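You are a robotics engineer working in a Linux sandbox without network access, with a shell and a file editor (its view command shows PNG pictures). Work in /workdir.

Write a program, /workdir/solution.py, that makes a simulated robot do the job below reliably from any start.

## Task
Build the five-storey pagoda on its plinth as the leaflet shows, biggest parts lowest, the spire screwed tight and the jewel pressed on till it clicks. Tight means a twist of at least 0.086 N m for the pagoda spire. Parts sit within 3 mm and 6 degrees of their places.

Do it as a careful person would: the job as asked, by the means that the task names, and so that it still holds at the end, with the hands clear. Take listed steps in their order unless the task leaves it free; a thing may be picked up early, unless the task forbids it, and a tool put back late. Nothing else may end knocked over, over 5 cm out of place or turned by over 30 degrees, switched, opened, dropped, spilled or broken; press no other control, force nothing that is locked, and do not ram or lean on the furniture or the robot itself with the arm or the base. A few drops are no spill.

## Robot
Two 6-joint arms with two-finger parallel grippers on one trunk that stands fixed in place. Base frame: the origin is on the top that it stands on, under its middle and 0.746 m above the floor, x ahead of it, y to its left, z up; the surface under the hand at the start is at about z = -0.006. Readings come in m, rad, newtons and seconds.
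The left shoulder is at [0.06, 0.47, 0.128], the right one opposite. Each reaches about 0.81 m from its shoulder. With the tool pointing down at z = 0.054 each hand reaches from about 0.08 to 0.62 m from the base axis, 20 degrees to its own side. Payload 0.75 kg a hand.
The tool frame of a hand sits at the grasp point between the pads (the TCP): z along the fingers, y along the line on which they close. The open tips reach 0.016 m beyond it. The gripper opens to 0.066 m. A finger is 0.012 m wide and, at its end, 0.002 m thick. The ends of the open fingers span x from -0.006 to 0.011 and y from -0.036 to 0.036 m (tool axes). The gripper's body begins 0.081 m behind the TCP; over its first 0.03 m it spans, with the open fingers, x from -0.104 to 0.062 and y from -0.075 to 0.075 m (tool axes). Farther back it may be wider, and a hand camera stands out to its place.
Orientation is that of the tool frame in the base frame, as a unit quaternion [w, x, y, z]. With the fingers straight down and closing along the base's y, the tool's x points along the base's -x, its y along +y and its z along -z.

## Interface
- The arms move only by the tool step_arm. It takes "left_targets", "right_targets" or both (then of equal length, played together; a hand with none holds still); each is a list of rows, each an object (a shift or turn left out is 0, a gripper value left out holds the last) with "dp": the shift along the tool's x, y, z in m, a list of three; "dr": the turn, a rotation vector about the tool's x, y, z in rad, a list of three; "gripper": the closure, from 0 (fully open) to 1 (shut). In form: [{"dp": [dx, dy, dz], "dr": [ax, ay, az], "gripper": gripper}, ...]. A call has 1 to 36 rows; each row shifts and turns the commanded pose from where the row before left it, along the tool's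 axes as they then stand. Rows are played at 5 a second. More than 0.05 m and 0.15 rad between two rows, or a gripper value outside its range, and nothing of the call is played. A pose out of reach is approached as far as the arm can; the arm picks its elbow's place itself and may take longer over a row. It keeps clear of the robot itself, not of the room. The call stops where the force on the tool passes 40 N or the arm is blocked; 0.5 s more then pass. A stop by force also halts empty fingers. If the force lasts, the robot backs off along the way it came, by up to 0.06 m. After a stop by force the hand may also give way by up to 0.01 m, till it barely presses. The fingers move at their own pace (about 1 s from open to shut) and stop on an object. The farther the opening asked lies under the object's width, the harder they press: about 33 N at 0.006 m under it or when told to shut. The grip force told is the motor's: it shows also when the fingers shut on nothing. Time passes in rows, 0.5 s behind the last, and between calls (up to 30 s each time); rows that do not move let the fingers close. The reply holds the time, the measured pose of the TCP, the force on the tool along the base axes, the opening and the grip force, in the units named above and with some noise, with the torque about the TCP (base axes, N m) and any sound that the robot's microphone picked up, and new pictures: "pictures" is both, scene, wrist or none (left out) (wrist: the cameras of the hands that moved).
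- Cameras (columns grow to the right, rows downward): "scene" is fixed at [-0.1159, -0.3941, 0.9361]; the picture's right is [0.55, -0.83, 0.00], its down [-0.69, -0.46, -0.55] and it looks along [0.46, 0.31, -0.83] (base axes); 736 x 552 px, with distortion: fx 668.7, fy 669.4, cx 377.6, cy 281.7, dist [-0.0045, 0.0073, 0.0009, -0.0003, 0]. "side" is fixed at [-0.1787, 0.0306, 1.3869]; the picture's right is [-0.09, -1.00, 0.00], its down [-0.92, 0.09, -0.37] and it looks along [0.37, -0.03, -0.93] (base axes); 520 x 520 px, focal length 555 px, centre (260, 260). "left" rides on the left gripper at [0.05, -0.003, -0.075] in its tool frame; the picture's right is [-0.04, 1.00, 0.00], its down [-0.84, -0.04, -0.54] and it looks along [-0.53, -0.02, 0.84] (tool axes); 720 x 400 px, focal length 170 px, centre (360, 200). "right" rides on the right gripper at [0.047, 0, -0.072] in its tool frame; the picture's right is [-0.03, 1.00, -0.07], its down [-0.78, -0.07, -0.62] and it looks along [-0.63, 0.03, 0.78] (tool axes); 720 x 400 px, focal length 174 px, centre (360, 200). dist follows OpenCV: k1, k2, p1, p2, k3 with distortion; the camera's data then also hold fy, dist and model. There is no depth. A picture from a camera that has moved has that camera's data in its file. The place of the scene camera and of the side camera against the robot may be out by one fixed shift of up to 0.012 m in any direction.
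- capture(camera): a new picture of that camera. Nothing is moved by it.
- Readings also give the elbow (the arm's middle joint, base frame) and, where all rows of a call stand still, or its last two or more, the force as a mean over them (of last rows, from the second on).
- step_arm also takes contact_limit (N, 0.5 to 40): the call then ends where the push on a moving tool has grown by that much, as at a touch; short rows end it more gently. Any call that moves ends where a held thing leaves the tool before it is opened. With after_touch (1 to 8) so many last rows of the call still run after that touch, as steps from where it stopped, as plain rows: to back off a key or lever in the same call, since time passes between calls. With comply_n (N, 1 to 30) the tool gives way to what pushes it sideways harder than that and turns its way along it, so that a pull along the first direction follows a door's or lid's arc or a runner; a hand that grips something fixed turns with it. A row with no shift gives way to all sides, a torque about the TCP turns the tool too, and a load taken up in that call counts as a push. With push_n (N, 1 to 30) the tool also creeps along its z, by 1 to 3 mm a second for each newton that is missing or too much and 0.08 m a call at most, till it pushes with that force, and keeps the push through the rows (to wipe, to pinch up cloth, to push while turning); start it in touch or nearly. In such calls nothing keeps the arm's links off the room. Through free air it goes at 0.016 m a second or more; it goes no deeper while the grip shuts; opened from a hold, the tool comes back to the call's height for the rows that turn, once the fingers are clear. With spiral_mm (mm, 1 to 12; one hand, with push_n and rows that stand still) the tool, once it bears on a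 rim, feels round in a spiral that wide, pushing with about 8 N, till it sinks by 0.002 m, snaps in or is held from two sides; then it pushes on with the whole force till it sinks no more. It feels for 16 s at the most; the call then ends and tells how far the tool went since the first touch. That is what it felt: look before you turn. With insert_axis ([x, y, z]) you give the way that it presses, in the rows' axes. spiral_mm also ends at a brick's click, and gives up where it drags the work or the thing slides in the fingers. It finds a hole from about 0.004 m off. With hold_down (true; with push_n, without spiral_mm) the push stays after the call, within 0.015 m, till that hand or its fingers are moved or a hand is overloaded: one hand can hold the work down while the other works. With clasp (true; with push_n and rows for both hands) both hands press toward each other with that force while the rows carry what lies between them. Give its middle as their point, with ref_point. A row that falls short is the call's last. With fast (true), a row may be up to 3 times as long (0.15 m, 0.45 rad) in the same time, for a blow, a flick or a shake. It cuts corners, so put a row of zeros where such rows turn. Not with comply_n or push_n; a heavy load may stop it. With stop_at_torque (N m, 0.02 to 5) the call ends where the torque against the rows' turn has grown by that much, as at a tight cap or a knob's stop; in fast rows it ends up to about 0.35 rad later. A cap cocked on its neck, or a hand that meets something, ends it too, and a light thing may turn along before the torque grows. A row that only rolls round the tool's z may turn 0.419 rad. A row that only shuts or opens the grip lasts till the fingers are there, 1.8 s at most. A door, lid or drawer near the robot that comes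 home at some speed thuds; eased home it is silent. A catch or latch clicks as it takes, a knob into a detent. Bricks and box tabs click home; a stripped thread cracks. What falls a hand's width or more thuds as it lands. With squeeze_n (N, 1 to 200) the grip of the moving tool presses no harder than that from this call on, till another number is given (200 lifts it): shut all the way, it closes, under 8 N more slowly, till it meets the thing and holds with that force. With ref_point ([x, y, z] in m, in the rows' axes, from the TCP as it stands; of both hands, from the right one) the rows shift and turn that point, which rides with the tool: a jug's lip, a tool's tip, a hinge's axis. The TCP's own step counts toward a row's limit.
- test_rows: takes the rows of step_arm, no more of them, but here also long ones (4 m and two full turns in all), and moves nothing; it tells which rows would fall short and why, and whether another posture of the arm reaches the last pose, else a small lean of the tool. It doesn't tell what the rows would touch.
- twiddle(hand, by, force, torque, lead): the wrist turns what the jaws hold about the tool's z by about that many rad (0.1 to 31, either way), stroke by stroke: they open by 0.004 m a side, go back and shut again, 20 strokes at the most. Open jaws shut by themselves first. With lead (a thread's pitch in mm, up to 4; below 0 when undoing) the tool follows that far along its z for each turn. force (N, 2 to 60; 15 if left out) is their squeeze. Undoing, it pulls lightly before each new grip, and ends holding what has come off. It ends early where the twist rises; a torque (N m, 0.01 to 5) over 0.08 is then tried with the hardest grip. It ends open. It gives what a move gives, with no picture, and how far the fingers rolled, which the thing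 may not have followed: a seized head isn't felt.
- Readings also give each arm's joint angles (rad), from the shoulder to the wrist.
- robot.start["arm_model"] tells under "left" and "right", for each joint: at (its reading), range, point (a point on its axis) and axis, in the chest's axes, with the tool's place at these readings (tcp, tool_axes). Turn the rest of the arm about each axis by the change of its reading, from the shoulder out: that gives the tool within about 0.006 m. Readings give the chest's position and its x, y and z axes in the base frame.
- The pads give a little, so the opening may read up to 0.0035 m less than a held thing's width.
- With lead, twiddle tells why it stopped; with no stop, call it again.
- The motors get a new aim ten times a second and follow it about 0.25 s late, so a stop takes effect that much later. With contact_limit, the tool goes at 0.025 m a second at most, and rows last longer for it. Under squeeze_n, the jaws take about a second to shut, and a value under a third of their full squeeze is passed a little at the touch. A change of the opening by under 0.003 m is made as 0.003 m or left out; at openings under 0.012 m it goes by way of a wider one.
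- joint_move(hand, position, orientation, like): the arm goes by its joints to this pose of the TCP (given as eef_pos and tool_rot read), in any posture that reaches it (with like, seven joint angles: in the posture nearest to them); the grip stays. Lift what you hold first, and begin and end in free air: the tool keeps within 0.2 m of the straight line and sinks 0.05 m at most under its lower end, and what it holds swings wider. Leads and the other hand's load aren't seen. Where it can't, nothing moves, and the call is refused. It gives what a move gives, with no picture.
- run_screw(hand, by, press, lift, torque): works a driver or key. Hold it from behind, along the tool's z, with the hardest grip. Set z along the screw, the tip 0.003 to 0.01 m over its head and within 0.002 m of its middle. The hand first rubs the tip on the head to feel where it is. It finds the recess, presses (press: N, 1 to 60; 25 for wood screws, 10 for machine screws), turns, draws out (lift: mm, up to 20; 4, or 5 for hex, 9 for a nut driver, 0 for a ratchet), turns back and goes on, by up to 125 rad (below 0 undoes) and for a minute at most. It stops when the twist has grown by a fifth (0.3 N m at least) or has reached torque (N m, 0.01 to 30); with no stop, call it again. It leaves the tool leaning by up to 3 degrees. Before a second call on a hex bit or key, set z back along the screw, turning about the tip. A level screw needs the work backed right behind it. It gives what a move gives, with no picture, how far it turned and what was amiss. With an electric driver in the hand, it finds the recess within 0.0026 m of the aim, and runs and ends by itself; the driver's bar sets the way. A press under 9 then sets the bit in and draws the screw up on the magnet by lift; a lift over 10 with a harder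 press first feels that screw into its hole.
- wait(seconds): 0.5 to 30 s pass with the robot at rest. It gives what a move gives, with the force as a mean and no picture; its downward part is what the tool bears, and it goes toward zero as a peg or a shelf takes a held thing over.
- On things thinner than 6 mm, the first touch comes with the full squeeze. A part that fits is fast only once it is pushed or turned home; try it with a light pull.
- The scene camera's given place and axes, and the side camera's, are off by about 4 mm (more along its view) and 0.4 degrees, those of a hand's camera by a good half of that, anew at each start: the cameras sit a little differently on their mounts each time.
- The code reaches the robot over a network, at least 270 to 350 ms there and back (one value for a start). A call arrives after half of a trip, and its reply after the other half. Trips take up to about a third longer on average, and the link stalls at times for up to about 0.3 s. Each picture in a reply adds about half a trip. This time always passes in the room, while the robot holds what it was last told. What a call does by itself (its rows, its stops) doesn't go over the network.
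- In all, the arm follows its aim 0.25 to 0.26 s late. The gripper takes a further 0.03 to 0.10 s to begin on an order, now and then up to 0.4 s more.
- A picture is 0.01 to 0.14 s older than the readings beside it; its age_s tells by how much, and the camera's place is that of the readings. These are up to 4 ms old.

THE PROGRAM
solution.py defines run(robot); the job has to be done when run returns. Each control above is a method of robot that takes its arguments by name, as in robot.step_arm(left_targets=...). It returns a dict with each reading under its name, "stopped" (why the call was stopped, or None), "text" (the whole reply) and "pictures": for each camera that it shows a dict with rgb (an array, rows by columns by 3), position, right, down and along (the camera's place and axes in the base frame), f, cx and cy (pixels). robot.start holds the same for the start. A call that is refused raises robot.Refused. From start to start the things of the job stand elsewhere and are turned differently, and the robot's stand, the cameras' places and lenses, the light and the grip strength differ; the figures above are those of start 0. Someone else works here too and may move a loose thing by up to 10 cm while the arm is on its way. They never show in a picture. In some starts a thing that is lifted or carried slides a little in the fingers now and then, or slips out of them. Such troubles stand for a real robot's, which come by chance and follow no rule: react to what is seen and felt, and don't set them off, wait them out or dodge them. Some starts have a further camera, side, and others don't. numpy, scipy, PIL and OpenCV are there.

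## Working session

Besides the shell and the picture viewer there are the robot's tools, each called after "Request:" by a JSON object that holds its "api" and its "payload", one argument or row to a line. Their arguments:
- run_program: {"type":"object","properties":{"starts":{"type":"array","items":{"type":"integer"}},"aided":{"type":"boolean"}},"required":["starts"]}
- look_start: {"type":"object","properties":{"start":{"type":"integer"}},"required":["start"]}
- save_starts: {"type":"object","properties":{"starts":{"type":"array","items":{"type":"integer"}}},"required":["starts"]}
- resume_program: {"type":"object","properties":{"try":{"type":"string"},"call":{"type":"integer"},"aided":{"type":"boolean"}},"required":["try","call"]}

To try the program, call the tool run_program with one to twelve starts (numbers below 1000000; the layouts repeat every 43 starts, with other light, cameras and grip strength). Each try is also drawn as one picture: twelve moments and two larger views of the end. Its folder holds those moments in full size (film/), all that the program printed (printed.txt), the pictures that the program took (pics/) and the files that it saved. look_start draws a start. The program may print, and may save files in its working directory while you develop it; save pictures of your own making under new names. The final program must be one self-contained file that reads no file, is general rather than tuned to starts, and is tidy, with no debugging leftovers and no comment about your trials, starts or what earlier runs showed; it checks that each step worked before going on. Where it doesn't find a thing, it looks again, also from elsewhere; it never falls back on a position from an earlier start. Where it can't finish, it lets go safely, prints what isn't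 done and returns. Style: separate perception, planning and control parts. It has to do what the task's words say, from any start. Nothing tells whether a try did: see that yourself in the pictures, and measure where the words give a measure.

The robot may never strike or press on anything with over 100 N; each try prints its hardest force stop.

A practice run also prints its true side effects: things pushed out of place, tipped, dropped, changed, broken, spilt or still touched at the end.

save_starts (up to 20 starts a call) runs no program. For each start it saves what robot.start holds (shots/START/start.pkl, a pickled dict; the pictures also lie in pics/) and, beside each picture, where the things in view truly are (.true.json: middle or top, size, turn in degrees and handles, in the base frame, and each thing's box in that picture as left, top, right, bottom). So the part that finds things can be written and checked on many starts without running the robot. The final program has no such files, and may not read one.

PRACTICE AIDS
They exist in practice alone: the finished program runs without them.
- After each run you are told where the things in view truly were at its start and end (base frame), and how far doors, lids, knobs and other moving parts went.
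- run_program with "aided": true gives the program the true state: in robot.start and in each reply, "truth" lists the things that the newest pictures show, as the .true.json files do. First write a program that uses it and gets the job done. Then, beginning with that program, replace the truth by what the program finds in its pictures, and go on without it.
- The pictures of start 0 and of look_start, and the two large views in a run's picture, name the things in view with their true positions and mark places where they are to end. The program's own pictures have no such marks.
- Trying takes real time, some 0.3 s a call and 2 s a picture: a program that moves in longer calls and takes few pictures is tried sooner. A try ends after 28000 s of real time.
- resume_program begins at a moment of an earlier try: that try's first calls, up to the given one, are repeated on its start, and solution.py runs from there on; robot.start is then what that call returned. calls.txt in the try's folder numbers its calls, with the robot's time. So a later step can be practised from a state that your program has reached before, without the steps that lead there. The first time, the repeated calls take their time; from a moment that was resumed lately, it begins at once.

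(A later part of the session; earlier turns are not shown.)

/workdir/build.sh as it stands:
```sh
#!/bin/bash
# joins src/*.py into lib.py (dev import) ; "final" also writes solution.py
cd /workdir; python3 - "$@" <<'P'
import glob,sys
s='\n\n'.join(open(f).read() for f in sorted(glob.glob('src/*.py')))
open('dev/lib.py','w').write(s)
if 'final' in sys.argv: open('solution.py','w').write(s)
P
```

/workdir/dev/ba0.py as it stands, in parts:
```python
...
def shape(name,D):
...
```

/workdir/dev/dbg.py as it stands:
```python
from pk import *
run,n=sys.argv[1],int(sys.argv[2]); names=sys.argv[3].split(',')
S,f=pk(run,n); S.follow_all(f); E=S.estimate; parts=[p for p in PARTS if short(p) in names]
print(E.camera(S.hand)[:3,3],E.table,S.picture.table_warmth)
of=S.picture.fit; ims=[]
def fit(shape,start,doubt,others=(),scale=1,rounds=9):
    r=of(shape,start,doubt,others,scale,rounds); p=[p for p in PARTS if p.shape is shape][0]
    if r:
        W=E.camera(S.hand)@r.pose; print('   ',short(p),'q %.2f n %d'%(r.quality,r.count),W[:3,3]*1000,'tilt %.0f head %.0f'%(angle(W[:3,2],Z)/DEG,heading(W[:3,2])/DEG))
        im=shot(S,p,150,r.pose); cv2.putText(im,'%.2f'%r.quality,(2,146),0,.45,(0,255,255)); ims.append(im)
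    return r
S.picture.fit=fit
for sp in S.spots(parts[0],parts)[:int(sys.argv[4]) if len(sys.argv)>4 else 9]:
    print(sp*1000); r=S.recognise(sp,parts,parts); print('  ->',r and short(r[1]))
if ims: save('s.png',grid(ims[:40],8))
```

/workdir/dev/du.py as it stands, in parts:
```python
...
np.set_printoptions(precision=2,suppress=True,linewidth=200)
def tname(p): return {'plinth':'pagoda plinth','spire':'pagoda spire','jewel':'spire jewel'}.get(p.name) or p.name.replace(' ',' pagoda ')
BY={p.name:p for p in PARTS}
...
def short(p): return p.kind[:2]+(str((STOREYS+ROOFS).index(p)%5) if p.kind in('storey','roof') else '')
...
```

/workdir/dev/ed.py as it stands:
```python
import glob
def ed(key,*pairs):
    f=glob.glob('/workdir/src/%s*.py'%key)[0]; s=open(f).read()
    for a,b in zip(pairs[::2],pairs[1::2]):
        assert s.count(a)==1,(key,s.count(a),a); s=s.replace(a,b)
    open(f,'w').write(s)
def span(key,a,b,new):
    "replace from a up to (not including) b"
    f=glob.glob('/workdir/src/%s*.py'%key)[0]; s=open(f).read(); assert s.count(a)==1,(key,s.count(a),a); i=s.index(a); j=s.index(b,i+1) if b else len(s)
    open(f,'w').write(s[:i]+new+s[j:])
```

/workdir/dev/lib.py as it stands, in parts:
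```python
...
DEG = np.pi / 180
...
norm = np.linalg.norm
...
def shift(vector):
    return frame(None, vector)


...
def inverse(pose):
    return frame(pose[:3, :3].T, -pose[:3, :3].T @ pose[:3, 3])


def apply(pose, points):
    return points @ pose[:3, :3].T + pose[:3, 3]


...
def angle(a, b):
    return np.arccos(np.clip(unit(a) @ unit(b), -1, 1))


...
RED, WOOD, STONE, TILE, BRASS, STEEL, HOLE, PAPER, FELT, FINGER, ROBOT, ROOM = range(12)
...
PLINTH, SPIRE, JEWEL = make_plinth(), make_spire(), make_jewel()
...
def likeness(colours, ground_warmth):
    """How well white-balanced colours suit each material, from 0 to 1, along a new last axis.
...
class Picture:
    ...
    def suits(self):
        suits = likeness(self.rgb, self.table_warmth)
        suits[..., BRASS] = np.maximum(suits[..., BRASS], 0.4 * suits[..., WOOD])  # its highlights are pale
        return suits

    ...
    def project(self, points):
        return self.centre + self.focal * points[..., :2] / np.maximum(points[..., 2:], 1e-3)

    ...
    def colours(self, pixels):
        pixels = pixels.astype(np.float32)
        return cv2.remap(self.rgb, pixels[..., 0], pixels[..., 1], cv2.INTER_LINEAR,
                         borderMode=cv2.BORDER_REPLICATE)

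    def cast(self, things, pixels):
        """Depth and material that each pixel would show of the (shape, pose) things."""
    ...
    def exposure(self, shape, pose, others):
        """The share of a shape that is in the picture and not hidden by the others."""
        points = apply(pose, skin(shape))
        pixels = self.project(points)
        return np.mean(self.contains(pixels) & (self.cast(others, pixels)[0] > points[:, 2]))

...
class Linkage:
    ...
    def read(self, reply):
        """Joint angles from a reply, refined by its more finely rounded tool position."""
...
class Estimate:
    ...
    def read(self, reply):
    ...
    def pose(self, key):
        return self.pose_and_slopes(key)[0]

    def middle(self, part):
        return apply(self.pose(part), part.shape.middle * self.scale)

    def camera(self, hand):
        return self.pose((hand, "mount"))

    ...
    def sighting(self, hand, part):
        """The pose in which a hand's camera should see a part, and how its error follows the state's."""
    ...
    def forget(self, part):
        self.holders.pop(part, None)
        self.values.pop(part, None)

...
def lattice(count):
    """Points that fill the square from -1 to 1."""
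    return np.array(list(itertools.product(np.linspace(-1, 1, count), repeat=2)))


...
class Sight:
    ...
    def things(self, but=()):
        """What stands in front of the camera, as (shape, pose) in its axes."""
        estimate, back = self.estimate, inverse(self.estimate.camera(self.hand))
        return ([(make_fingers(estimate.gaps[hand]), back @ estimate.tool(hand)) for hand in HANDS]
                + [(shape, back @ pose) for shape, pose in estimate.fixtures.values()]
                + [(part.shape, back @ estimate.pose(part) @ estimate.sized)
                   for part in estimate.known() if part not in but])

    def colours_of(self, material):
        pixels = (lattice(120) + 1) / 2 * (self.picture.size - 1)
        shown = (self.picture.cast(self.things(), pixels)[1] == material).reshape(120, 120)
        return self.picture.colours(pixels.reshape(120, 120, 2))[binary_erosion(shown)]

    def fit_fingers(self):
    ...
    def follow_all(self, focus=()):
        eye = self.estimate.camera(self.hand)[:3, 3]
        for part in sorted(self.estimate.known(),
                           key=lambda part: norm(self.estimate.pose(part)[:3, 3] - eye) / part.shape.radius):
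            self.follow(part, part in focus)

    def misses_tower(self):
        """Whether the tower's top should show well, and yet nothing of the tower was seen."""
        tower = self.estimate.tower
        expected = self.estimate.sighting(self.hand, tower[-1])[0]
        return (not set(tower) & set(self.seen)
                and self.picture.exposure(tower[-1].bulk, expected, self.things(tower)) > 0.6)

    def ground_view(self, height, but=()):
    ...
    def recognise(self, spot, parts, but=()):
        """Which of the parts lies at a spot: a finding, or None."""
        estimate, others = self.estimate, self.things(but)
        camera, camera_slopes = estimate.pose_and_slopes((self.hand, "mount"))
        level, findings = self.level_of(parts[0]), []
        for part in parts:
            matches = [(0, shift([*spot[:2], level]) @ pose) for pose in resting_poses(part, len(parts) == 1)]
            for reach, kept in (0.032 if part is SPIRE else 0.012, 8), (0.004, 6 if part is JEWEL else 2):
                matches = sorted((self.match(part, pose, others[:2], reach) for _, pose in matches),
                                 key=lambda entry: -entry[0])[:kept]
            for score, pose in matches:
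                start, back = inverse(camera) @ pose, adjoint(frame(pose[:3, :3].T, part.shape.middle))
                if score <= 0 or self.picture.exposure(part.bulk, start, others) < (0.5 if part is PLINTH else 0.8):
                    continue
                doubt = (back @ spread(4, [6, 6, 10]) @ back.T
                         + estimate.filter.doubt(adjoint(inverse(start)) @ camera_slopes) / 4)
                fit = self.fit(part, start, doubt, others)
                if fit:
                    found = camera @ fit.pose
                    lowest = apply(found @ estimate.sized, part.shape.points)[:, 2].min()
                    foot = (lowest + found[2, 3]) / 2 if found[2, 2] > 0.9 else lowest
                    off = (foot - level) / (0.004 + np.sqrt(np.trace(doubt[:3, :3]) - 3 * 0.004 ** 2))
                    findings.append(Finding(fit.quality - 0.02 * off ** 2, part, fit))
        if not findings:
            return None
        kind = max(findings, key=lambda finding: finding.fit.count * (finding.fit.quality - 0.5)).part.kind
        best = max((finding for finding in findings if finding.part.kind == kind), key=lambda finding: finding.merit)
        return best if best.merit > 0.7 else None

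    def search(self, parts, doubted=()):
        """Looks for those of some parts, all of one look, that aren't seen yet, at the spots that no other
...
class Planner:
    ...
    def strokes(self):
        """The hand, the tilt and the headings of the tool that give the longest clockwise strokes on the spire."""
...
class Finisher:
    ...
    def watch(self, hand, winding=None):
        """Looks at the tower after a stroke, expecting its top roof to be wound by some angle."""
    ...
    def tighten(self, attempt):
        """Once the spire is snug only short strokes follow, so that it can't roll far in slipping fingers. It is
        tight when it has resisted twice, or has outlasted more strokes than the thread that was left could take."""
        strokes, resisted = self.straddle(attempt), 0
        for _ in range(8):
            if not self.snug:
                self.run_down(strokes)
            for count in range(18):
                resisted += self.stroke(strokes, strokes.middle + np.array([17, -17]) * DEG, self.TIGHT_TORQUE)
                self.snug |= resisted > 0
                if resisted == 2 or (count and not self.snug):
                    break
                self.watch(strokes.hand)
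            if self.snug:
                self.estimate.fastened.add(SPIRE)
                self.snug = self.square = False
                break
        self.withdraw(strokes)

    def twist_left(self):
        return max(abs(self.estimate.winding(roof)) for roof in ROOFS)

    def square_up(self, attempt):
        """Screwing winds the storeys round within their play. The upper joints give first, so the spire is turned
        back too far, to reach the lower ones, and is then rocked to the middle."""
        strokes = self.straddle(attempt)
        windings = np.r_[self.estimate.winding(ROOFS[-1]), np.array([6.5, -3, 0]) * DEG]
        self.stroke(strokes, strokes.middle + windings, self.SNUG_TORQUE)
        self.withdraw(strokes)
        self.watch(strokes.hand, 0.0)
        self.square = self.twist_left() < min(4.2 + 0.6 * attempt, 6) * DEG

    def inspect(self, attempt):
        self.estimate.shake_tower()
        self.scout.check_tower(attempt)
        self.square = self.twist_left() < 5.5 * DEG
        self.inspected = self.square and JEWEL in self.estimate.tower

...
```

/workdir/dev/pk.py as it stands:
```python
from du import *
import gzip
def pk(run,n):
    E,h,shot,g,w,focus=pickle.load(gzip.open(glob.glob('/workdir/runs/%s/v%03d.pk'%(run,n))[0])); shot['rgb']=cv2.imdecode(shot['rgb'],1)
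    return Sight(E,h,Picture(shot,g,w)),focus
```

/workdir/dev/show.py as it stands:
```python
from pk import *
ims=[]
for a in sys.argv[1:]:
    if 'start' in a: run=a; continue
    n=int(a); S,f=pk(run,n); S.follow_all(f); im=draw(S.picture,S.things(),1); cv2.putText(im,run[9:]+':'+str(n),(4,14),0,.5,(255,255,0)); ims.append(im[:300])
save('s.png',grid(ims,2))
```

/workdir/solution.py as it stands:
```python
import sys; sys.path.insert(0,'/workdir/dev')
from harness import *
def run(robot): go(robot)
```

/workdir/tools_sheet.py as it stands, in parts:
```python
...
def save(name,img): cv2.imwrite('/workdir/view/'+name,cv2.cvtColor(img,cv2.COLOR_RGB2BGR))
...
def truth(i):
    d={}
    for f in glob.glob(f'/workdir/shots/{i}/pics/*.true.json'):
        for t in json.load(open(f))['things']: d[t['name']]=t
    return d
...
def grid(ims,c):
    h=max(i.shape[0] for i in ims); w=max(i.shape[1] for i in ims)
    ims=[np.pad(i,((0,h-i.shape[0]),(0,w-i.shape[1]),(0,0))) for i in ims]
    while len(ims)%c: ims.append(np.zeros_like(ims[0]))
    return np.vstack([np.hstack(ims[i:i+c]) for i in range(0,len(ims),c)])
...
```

```bash
cd /workdir/dev && python3 - <<'E'
from ed import *
ed('60','''                if resisted == 2 or (count and not self.snug):
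                    break
                self.watch(strokes.hand)
''','''                self.watch(strokes.hand)
                if resisted == 2 or (count and not self.snug):
                    break
''',
'''self.twist_left() < min(4.2 + 0.6 * attempt, 6) * DEG''','''self.twist_left() < (3.6 + 0.1 * attempt ** 2) * DEG''',
'''self.twist_left() < 5.5 * DEG''','''self.twist_left() < min(4.8 + 0.4 * attempt, 6) * DEG''')
E
grep -B4 "PRINT Trying" ../runs/038_start84/say.txt ../runs/038_start51/say.txt -h | cut -c1-170; grep -h -E "STEP|PRINT" ../runs/038_start48/say.txt | tail -9;  grep -h -E "STEP" ../runs/038_start74/say.txt | cut -d' ' -f1,5,6 | tr '\n' ';'; rm -f ../view/s.png; python3 show.py 038_start84 434 476 038_start51 378 375 2>&1 | tail -1
```

```text
428 lower [ -0.1  -0.1  -0.1  -2.3   3.6 -10.5] b 0.3
431 look r sp:8/11 | sp[-6.  -7.5 -3. ] 103/102
431 held [ 1.3 -0.2 -1.1  6.   5.6 -2.8] gap -0.7
434 look r sp:7/1 | sp[-5.9 -2.8  0.5] 1/1 ro4[-3.4 -6.  -0.9] 0/0 UNSEEN
434 PRINT Trying to put the spire on: the tower is not where it was.
--
469 held [ 0.2 -0.1 -0.1  4.7 13.2  1.9] gap -0.2
472 look r sp:8/1 ro3:8/3 ro4:6/4 | sp[-4.4 -4.4 -0.5] 2/0 ro4[-3.5 -5.2 -0.9] 0/0
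475 settle [ 0.5 -0.1  0.8  4.5 -1.6  1. ] b -0.8
476 look r sp:8/0 | sp[-3.9 -5.   0.4] 1/1
476 PRINT Trying to put the spire on: the tower is not where it was.
--
375 search sp[ 5.2 -6.8 -3.6] 93/94 | not
375 pick (np.float64(4.2), 'right', -90, 28, False)
378 look r sp:7/115 ro0:7/2 pl:8/1 | sp[-0.5 -3.  -4.7] 108/94
378 search | not
378 PRINT Trying to put the spire on: the spire is not where it was.
544 STEP put the jewel on 0 t 1250.8
635 PRINT Trying to put the jewel on: the fingers didn't get down to the jewel.
635 STEP free the hands t 1369.7
637 STEP put the jewel on 1 t 1374.2
716 STEP put the jewel on 2 t 1480.3
825 STEP press the jewel till it clicks 0 t 1651.2
852 STEP inspect the pagoda 0 t 1700.9
855 STEP clear the hands right t 1712.1
856 PRINT The pagoda is built.
0 parts 0;154 biggest storey;184 biggest roof;233 big storey;264 big roof;313 medium storey;354 medium roof;389 small storey;426 small roof;465 smallest storey;492 smallest roof;521 spire on;551 spire on;603 spire tight;662 storeys up;675 jewel on;745 jewel till;768 pagoda 0;772 hands left;
```

View /workdir/view/s.png

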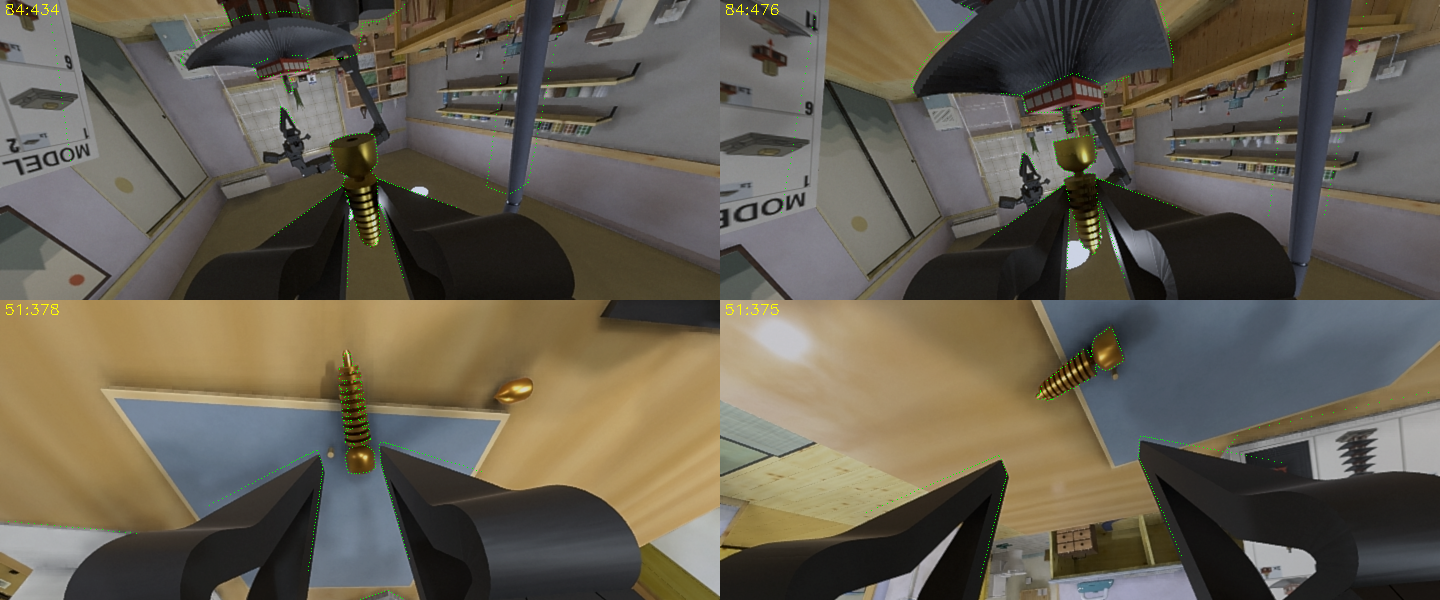

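```bash
cd /workdir/runs; awk '$1<=154' 038_start74/say.txt | grep -E "sp[\[:]|scale" | cut -c1-190 | head; for d in 038_*; do echo -n "${d#038_start}:$(grep -m1 'STEP put the biggest storey' $d/say.txt | cut -d' ' -f1) "; done
```

```text
44:35 48:35 51:36 59:36 63:37 64:41 68:75 69:36 70:35 74:154 79:70 84:36 grep: Unmatched [, [^, [:, [., or [=
```

```bash
cd /workdir/runs; for s in 74 68 79; do echo == $s; awk '/STEP put the biggest storey/{exit} /search [a-z]+[0-9]?\[/' 038_start$s/say.txt | python3 -c "
import sys,re
seen={}
for l in sys.stdin:
    for m in re.findall(r'(\w+)\[',l): seen.setdefault(m,l.split()[0])
print(seen)"; grep -h "look r" 038_start$s/say.txt | awk '$1>25 && $1<62 {printf "%s ",$1}'; echo; done; awk '$1>=521 && $1<=560' 038_start74/say.txt | grep -E "search|pick" | cut -c1-100
```

```text
== 74
{'pl': '4', 'ro1': '12', 'ro3': '12', 'ro2': '14', 'ro0': '16', 'st3': '30', 'st1': '32', 'st2': '32', 'st4': '32', 'st0': '34', 'ro4': '34', 'sp': '150'}
27 30 32 34 36 38 40 42 44 46 48 54 56 
== 68
{'pl': '5', 'ro1': '13', 'ro3': '13', 'ro0': '15', 'ro2': '17', 'st0': '32', 'st2': '32', 'st4': '32', 'ro4': '32', 'st1': '34', 'st3': '34', 'sp': '34', 'je': '34'}
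26 28 30 32 34 36 38 40 42 44 46 48 50 52 54 56 58 61 
== 79
{'pl': '4', 'ro1': '12', 'ro4': '12', 'ro0': '14', 'ro2': '14', 'st0': '30', 'st2': '30', 'st4': '30', 'ro3': '30', 'st3': '32', 'st1': '34', 'sp': '67'}
27 30 32 34 36 38 40 42 44 47 49 51 53 59 61 
524 search | not sp
526 search | not
528 search sp[-0.7 -6.1  3.8] 98/94 | not
530 search sp[-1.4 -5.3  2.4] 96/94 | not
530 pick (np.float64(5.0), 'right', 96, 22, array([ 0.29, -0.24,  0.02]))
533 search | not
535 search | not
558 search | not sp
560 search | not
```

```bash
cd /workdir/dev; cat > raw.py <<'E'
# raw.py RUN n... name : crops round the true place of a thing, with brass likeness
from pk import *
ims=[]; name=sys.argv[1]; p=[p for p in PARTS if short(p)==name][0]
for a in sys.argv[2:]:
    if 'start' in a: run=a; T=truth(int(a.split('start')[1])%43); continue
    S,f=pk(run,int(a)); E=S.estimate; c=np.array(T[tname(p)]['centre'])+E.middle(PLINTH)-T['pagoda plinth']['centre']; u=S.picture.project(apply(inverse(E.camera(S.hand)),c)); z=2.5 if p.round else 1.3; M=np.c_[np.eye(2)*z,100-u*z]
    im=np.vstack([cv2.warpAffine(np.clip(x,0,255).astype(np.uint8),M,(200,200),flags=cv2.INTER_CUBIC) for x in (S.picture.rgb,S.picture.suits[...,[BRASS if p.round else RED]*3]*255)]); cv2.putText(im,run[9:]+':'+a+' %.2f'%S.picture.table_warmth,(4,14),0,.5,(0,0,255)); ims.append(im)
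save('s.png',grid(ims,8))
E
python3 raw.py sp 038_start74 32 34 524 528 038_start79 30 32 67; python3 dbg.py 038_start74 524 sp 3 | head -12;  python3 raw.py sp 038_start74 32 34 524 528 038_start79 30 32 67; awk '$1<=76' ../runs/038_start68/say.txt | grep -o -E "^[0-9]+ search|ro[34]\[[^]]*\]" | tr '\n' ' ' | sed 's/ search//g' | cut -c1-700
```

```text
[ 0.33 -0.38  0.15] -0.004224525828957762 0.7280757427215576
[ 204.   -288.      5.34]
  -> None
[ 334.   -298.      5.34]
    sp q 0.68 n 249 [ 311.02 -298.94   13.06] tilt 95 head 2
    sp q 0.67 n 245 [ 311.14 -298.78   12.83] tilt 98 head 3
    sp q 0.61 n 272 [ 311.12 -300.68   14.61] tilt 91 head 8
    sp q 0.60 n 261 [ 311.19 -300.66   14.76] tilt 90 head 7
  -> None
[ 424.   -304.      5.34]
    sp q 0.34 n 215 [ 352.71 -298.19   14.31] tilt 88 head 12
    sp q 0.38 n 199 [ 353.89 -298.13   15.26] tilt 89 head 11
5 7 9 11 13 ro3[-0.3  0.9  1. ] 13 15 ro3[ 278.8 -116.9   17.6] 15 17 17 19 19 22 24 26 28 30 30 32 ro4[ 3.   0.9 -0.7] 32 34 ro4[ 2.   0.6 -0.2] 34 34 36 ro4[ 2.1  0.6 -0.7] 38 ro4[ 2.1  0.4 -0.7] 40 42 ro4[ 2.1  0.5 -0.7] 44 ro4[ 2.   0.4 -0.2] 46 ro4[ 1.9  0.4 -0.2] 48 50 ro4[ 1.9  0.5 -0.2] 52 54 56 58 ro4[ 1.8  0.6 -0.1] 61 64 ro4[ 1.8  0.6 -0.1] 67 69 71 73 ro4[ 1.7  0.9 -0.4] 75 ro3[ 1.3  0.2 -0.5] ro3[ 1.3  0.2 -0.5] ro4[ 1.8  0.9 -0.4] 
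```

View /workdir/view/s.png

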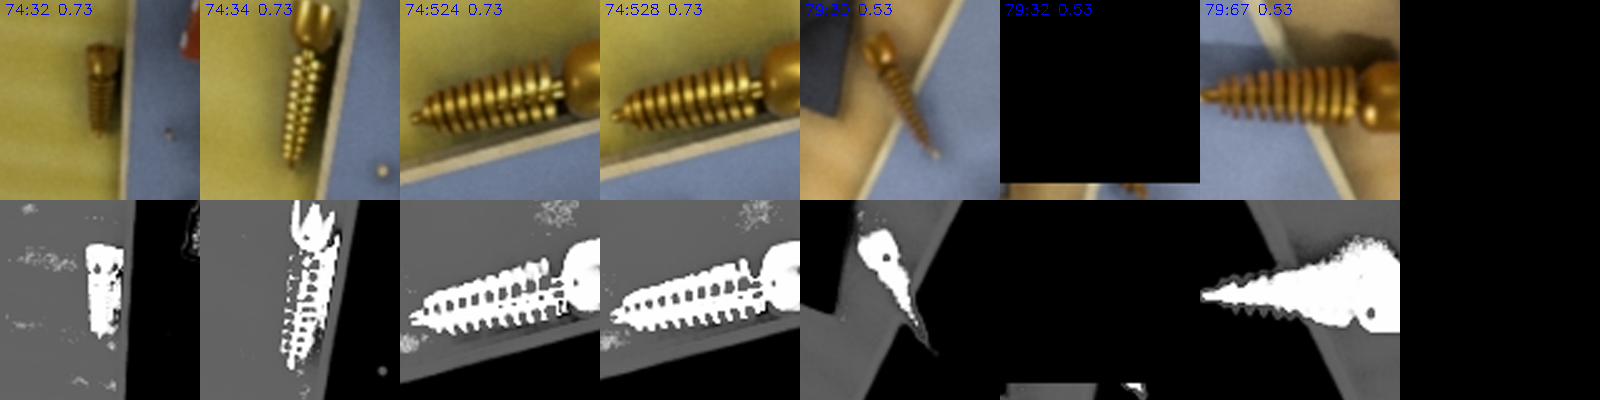

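```bash
cd /workdir/dev; ../build.sh; cat > spq.py <<'E'
from pk import *
from multiprocessing import Pool
P=SPIRE if sys.argv[1]=='sp' else JEWEL; nm=sys.argv[1]
def one(run):
    L=open('/workdir/runs/%s/say.txt'%run).read().split('\n'); i=[k for k,l in enumerate(L) if 'STEP put the %s'%P.name in l]
    if not i: return []
    j=[k for k in range(i[0],len(L)) if ' held ' in L[k] or 'slipped' in L[k]]
    if not j: return []
    n=[int(l.split()[0]) for l in L[i[0]:j[0]-1] if '| %s['%nm in l][-1]; S,f=pk(run,n); S.follow_all(f); ref=S.estimate.pose(P); out=[]; k=0
    for v in sorted(glob.glob('/workdir/runs/%s/v*.pk'%run)):
        m=int(v.split('/v')[-1][:-3])
        if m>=n: continue
        S,f=pk(run,m); E=S.estimate
        if not(P in f or 28<m<37) or PLINTH not in E.values: continue
        k+=1
        if k>14: break
        E.forget(P); S.follow_all(); of=S.picture.fit; fits=[]
        def fit(*a):
            r=of(*a)
            if r: W=E.camera(S.hand)@r.pose; fits.append((r.quality,norm(apply(W,P.shape.middle)-apply(ref,P.shape.middle)),angle(W[:3,2],ref[:3,2])/DEG,apply(inverse(ref)@W,P.shape.middle)[2]-P.shape.middle[2]))
            return r
        S.picture.fit=fit; S.search([P]); seen=inverse(E.camera(S.hand))@ref
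        out.append((run[9:],m,P in f,S.picture.exposure(P.bulk,seen,S.things([P]))>.95 and norm(seen[:3,3])<.32,fits,P in S.seen and (norm(E.middle(P)-apply(ref,P.shape.middle)),angle(E.pose(P)[:3,2],ref[:3,2])/DEG)))
    return out
R=sum(Pool(2).map(one,[os.path.basename(r) for d in sys.argv[2:] for r in sorted(glob.glob('/workdir/runs/'+d))],1),[])
b=[0,.4,.45,.5,.55,.6,.65,.7,.75,.8,.9,1.01]; print(b)
for close in (1,0):
    for name,c in ('true',lambda d,a:d<.015 and a<25),('flip',lambda d,a:d<.03 and a>25),('else',lambda d,a:d>.03):
        print(close,name,np.histogram([max([0]+[q for q,d,a,_ in r[4] if c(d,a)]) for r in R if r[2]==close and (r[3] or name=='else')],b)[0])
print('missed',[(r[0],r[1],round(float(max([0]+[q for q,d,a,_ in r[4] if d<.015 and a<25])),2)) for r in R if r[2] and r[3] and not r[5]])
print('wrong',[(r[0],r[1],np.round(r[5],2).tolist()) for r in R if r[5] and (r[5][0]>.012 or r[5][1]>25)])
E
time python3 spq.py sp '03[78]*'; time python3 spq.py je '03[78]*'
```

```text
[0, 0.4, 0.45, 0.5, 0.55, 0.6, 0.65, 0.7, 0.75, 0.8, 0.9, 1.01]
1 true [ 8  0  1  1  0  0  2  5 11 29 10]
1 flip [44 10  8  3  1  0  0  1  0  0  0]
1 else [85  0  1  1  0  0  0  0  0  0  0]
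0 true [0 1 0 0 1 2 4 2 5 6 1]
0 flip [15  0  3  3  1  0  0  0  0  0  0]
0 else [70  4  1  3  0  2  0  2  1  0  0]
missed [('48', 492, 0.0), ('51', 384, 0.54), ('51', 404, 0.0), ('54', 405, 0.0), ('65', 436, 0.0), ('65', 439, 0.35), ('76', 426, 0.0), ('80', 391, 0.0), ('81', 384, 0.75), ('82', 413, 0.0), ('70', 394, 0.66), ('74', 40, 0.48), ('79', 70, 0.7), ('84', 421, 0.7)]
wrong [('82', 29, [0.2, 79.04]), ('63', 31, [0.05, 92.0]), ('64', 29, [0.25, 88.93])]
[0, 0.4, 0.45, 0.5, 0.55, 0.6, 0.65, 0.7, 0.75, 0.8, 0.9, 1.01]
1 true [ 0  0  0  0  0  0  1  2  5 10 21]
1 flip [ 0  1  0  2  3  5  4  6  8 10  0]
1 else [134   0   1   2   1   2   2   0   0   0   0]
0 true [ 1  1  0  0  0  1  0  1  1 10  4]
0 flip [0 0 0 0 2 3 3 2 4 4 1]
0 else [32  0  0  5  1  7  6  3  9 10  2]
missed [('72', 527, 0.76), ('72', 555, 0.7)]
wrong [('54', 31, [0.01, 177.4]), ('54', 33, [0.09, 32.62]), ('76', 35, [0.28, 83.69]), ('81', 30, [0.01, 169.62]), ('81', 36, [0.34, 29.86]), ('44', 29, [0.15, 67.37]), ('48', 33, [0.32, 24.1]), ('51', 30, [0.11, 22.24]), ('59', 34, [0.25, 108.09]), ('63', 35, [0.09, 29.24]), ('64', 29, [0.29, 77.99]), ('64', 31, [0.26, 105.91]), ('64', 33, [0.24, 80.89]), ('70', 31, [0.01, 175.42]), ('70', 33, [0.2, 75.69]), ('84', 30, [0.01, 165.3]), ('84', 34, [0.31, 18.01])]
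real	0m54.206s
user	1m38.945s
sys	0m2.181s

real	1m58.649s
user	3m44.526s
sys	0m2.090s
```

```bash
cd /workdir/dev && python3 - <<'E'
from ed import *
ed('35','''        return best if best.merit > 0.7 else None''','''        return best if best.merit > (0.64 if best.part is SPIRE else 0.7) else None''',
'''        """Whether the tower's top should show well, and yet nothing of the tower was seen."""
        tower = self.estimate.tower
        expected = self.estimate.sighting(self.hand, tower[-1])[0]
        return (not set(tower) & set(self.seen)
                and self.picture.exposure(tower[-1].bulk, expected, self.things(tower)) > 0.6)
''','''        """Whether the tower's top should show well, and yet neither the tower's edges nor its red are there."""
        tower = self.estimate.tower
        expected = self.estimate.sighting(self.hand, tower[-1])[0]
        if set(tower) & set(self.seen) or self.picture.exposure(tower[-1].bulk, expected, self.things(tower)) < 0.6:
            return False
        reds = likeness(self.colours_of(RED, [(tower[-1].shape, expected @ self.estimate.sized)]), 0)[:, RED]
        return reds.sum() <= 0.4 * len(reds)
''',
'''    def colours_of(self, material):
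        pixels = (lattice(120) + 1) / 2 * (self.picture.size - 1)
        shown = (self.picture.cast(self.things(), pixels)[1] == material).reshape(120, 120)
        return self.picture.colours(pixels.reshape(120, 120, 2))[binary_erosion(shown)]
''','''    def colours_of(self, material, things=None):
        """The colours of the pixels that should show some material."""
        pixels = (lattice(240) + 1) / 2 * (self.picture.size - 1)
        shown = (self.picture.cast(things or self.things(), pixels)[1] == material).reshape(240, 240)
        return self.picture.colours(pixels.reshape(240, 240, 2))[binary_erosion(shown, iterations=1 if things else 2)]
''')
E
../build.sh; python3 - <<'E'
from pk import *
for n in 434,476:
  for d in 0,.004,.01,.03:
    S,f=pk('038_start84',n); E=S.estimate
    for p in E.tower: E.values[p]=shift(X*d)@E.values[p]
    r=likeness(S.colours_of(RED,[(E.tower[-1].shape,E.sighting(S.hand,E.tower[-1])[0]@E.sized)]),0)[:,RED]; print(n,d,S.misses_tower(),len(r),r.mean().round(2))
E
```

```text
434 0 True 125 0.3
434 0.004 True 128 0.27
434 0.01 True 129 0.2
434 0.03 True 160 0.02
476 0 False 322 0.48
476 0.004 True 334 0.39
476 0.01 True 368 0.25
476 0.03 True 482 0.03
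```

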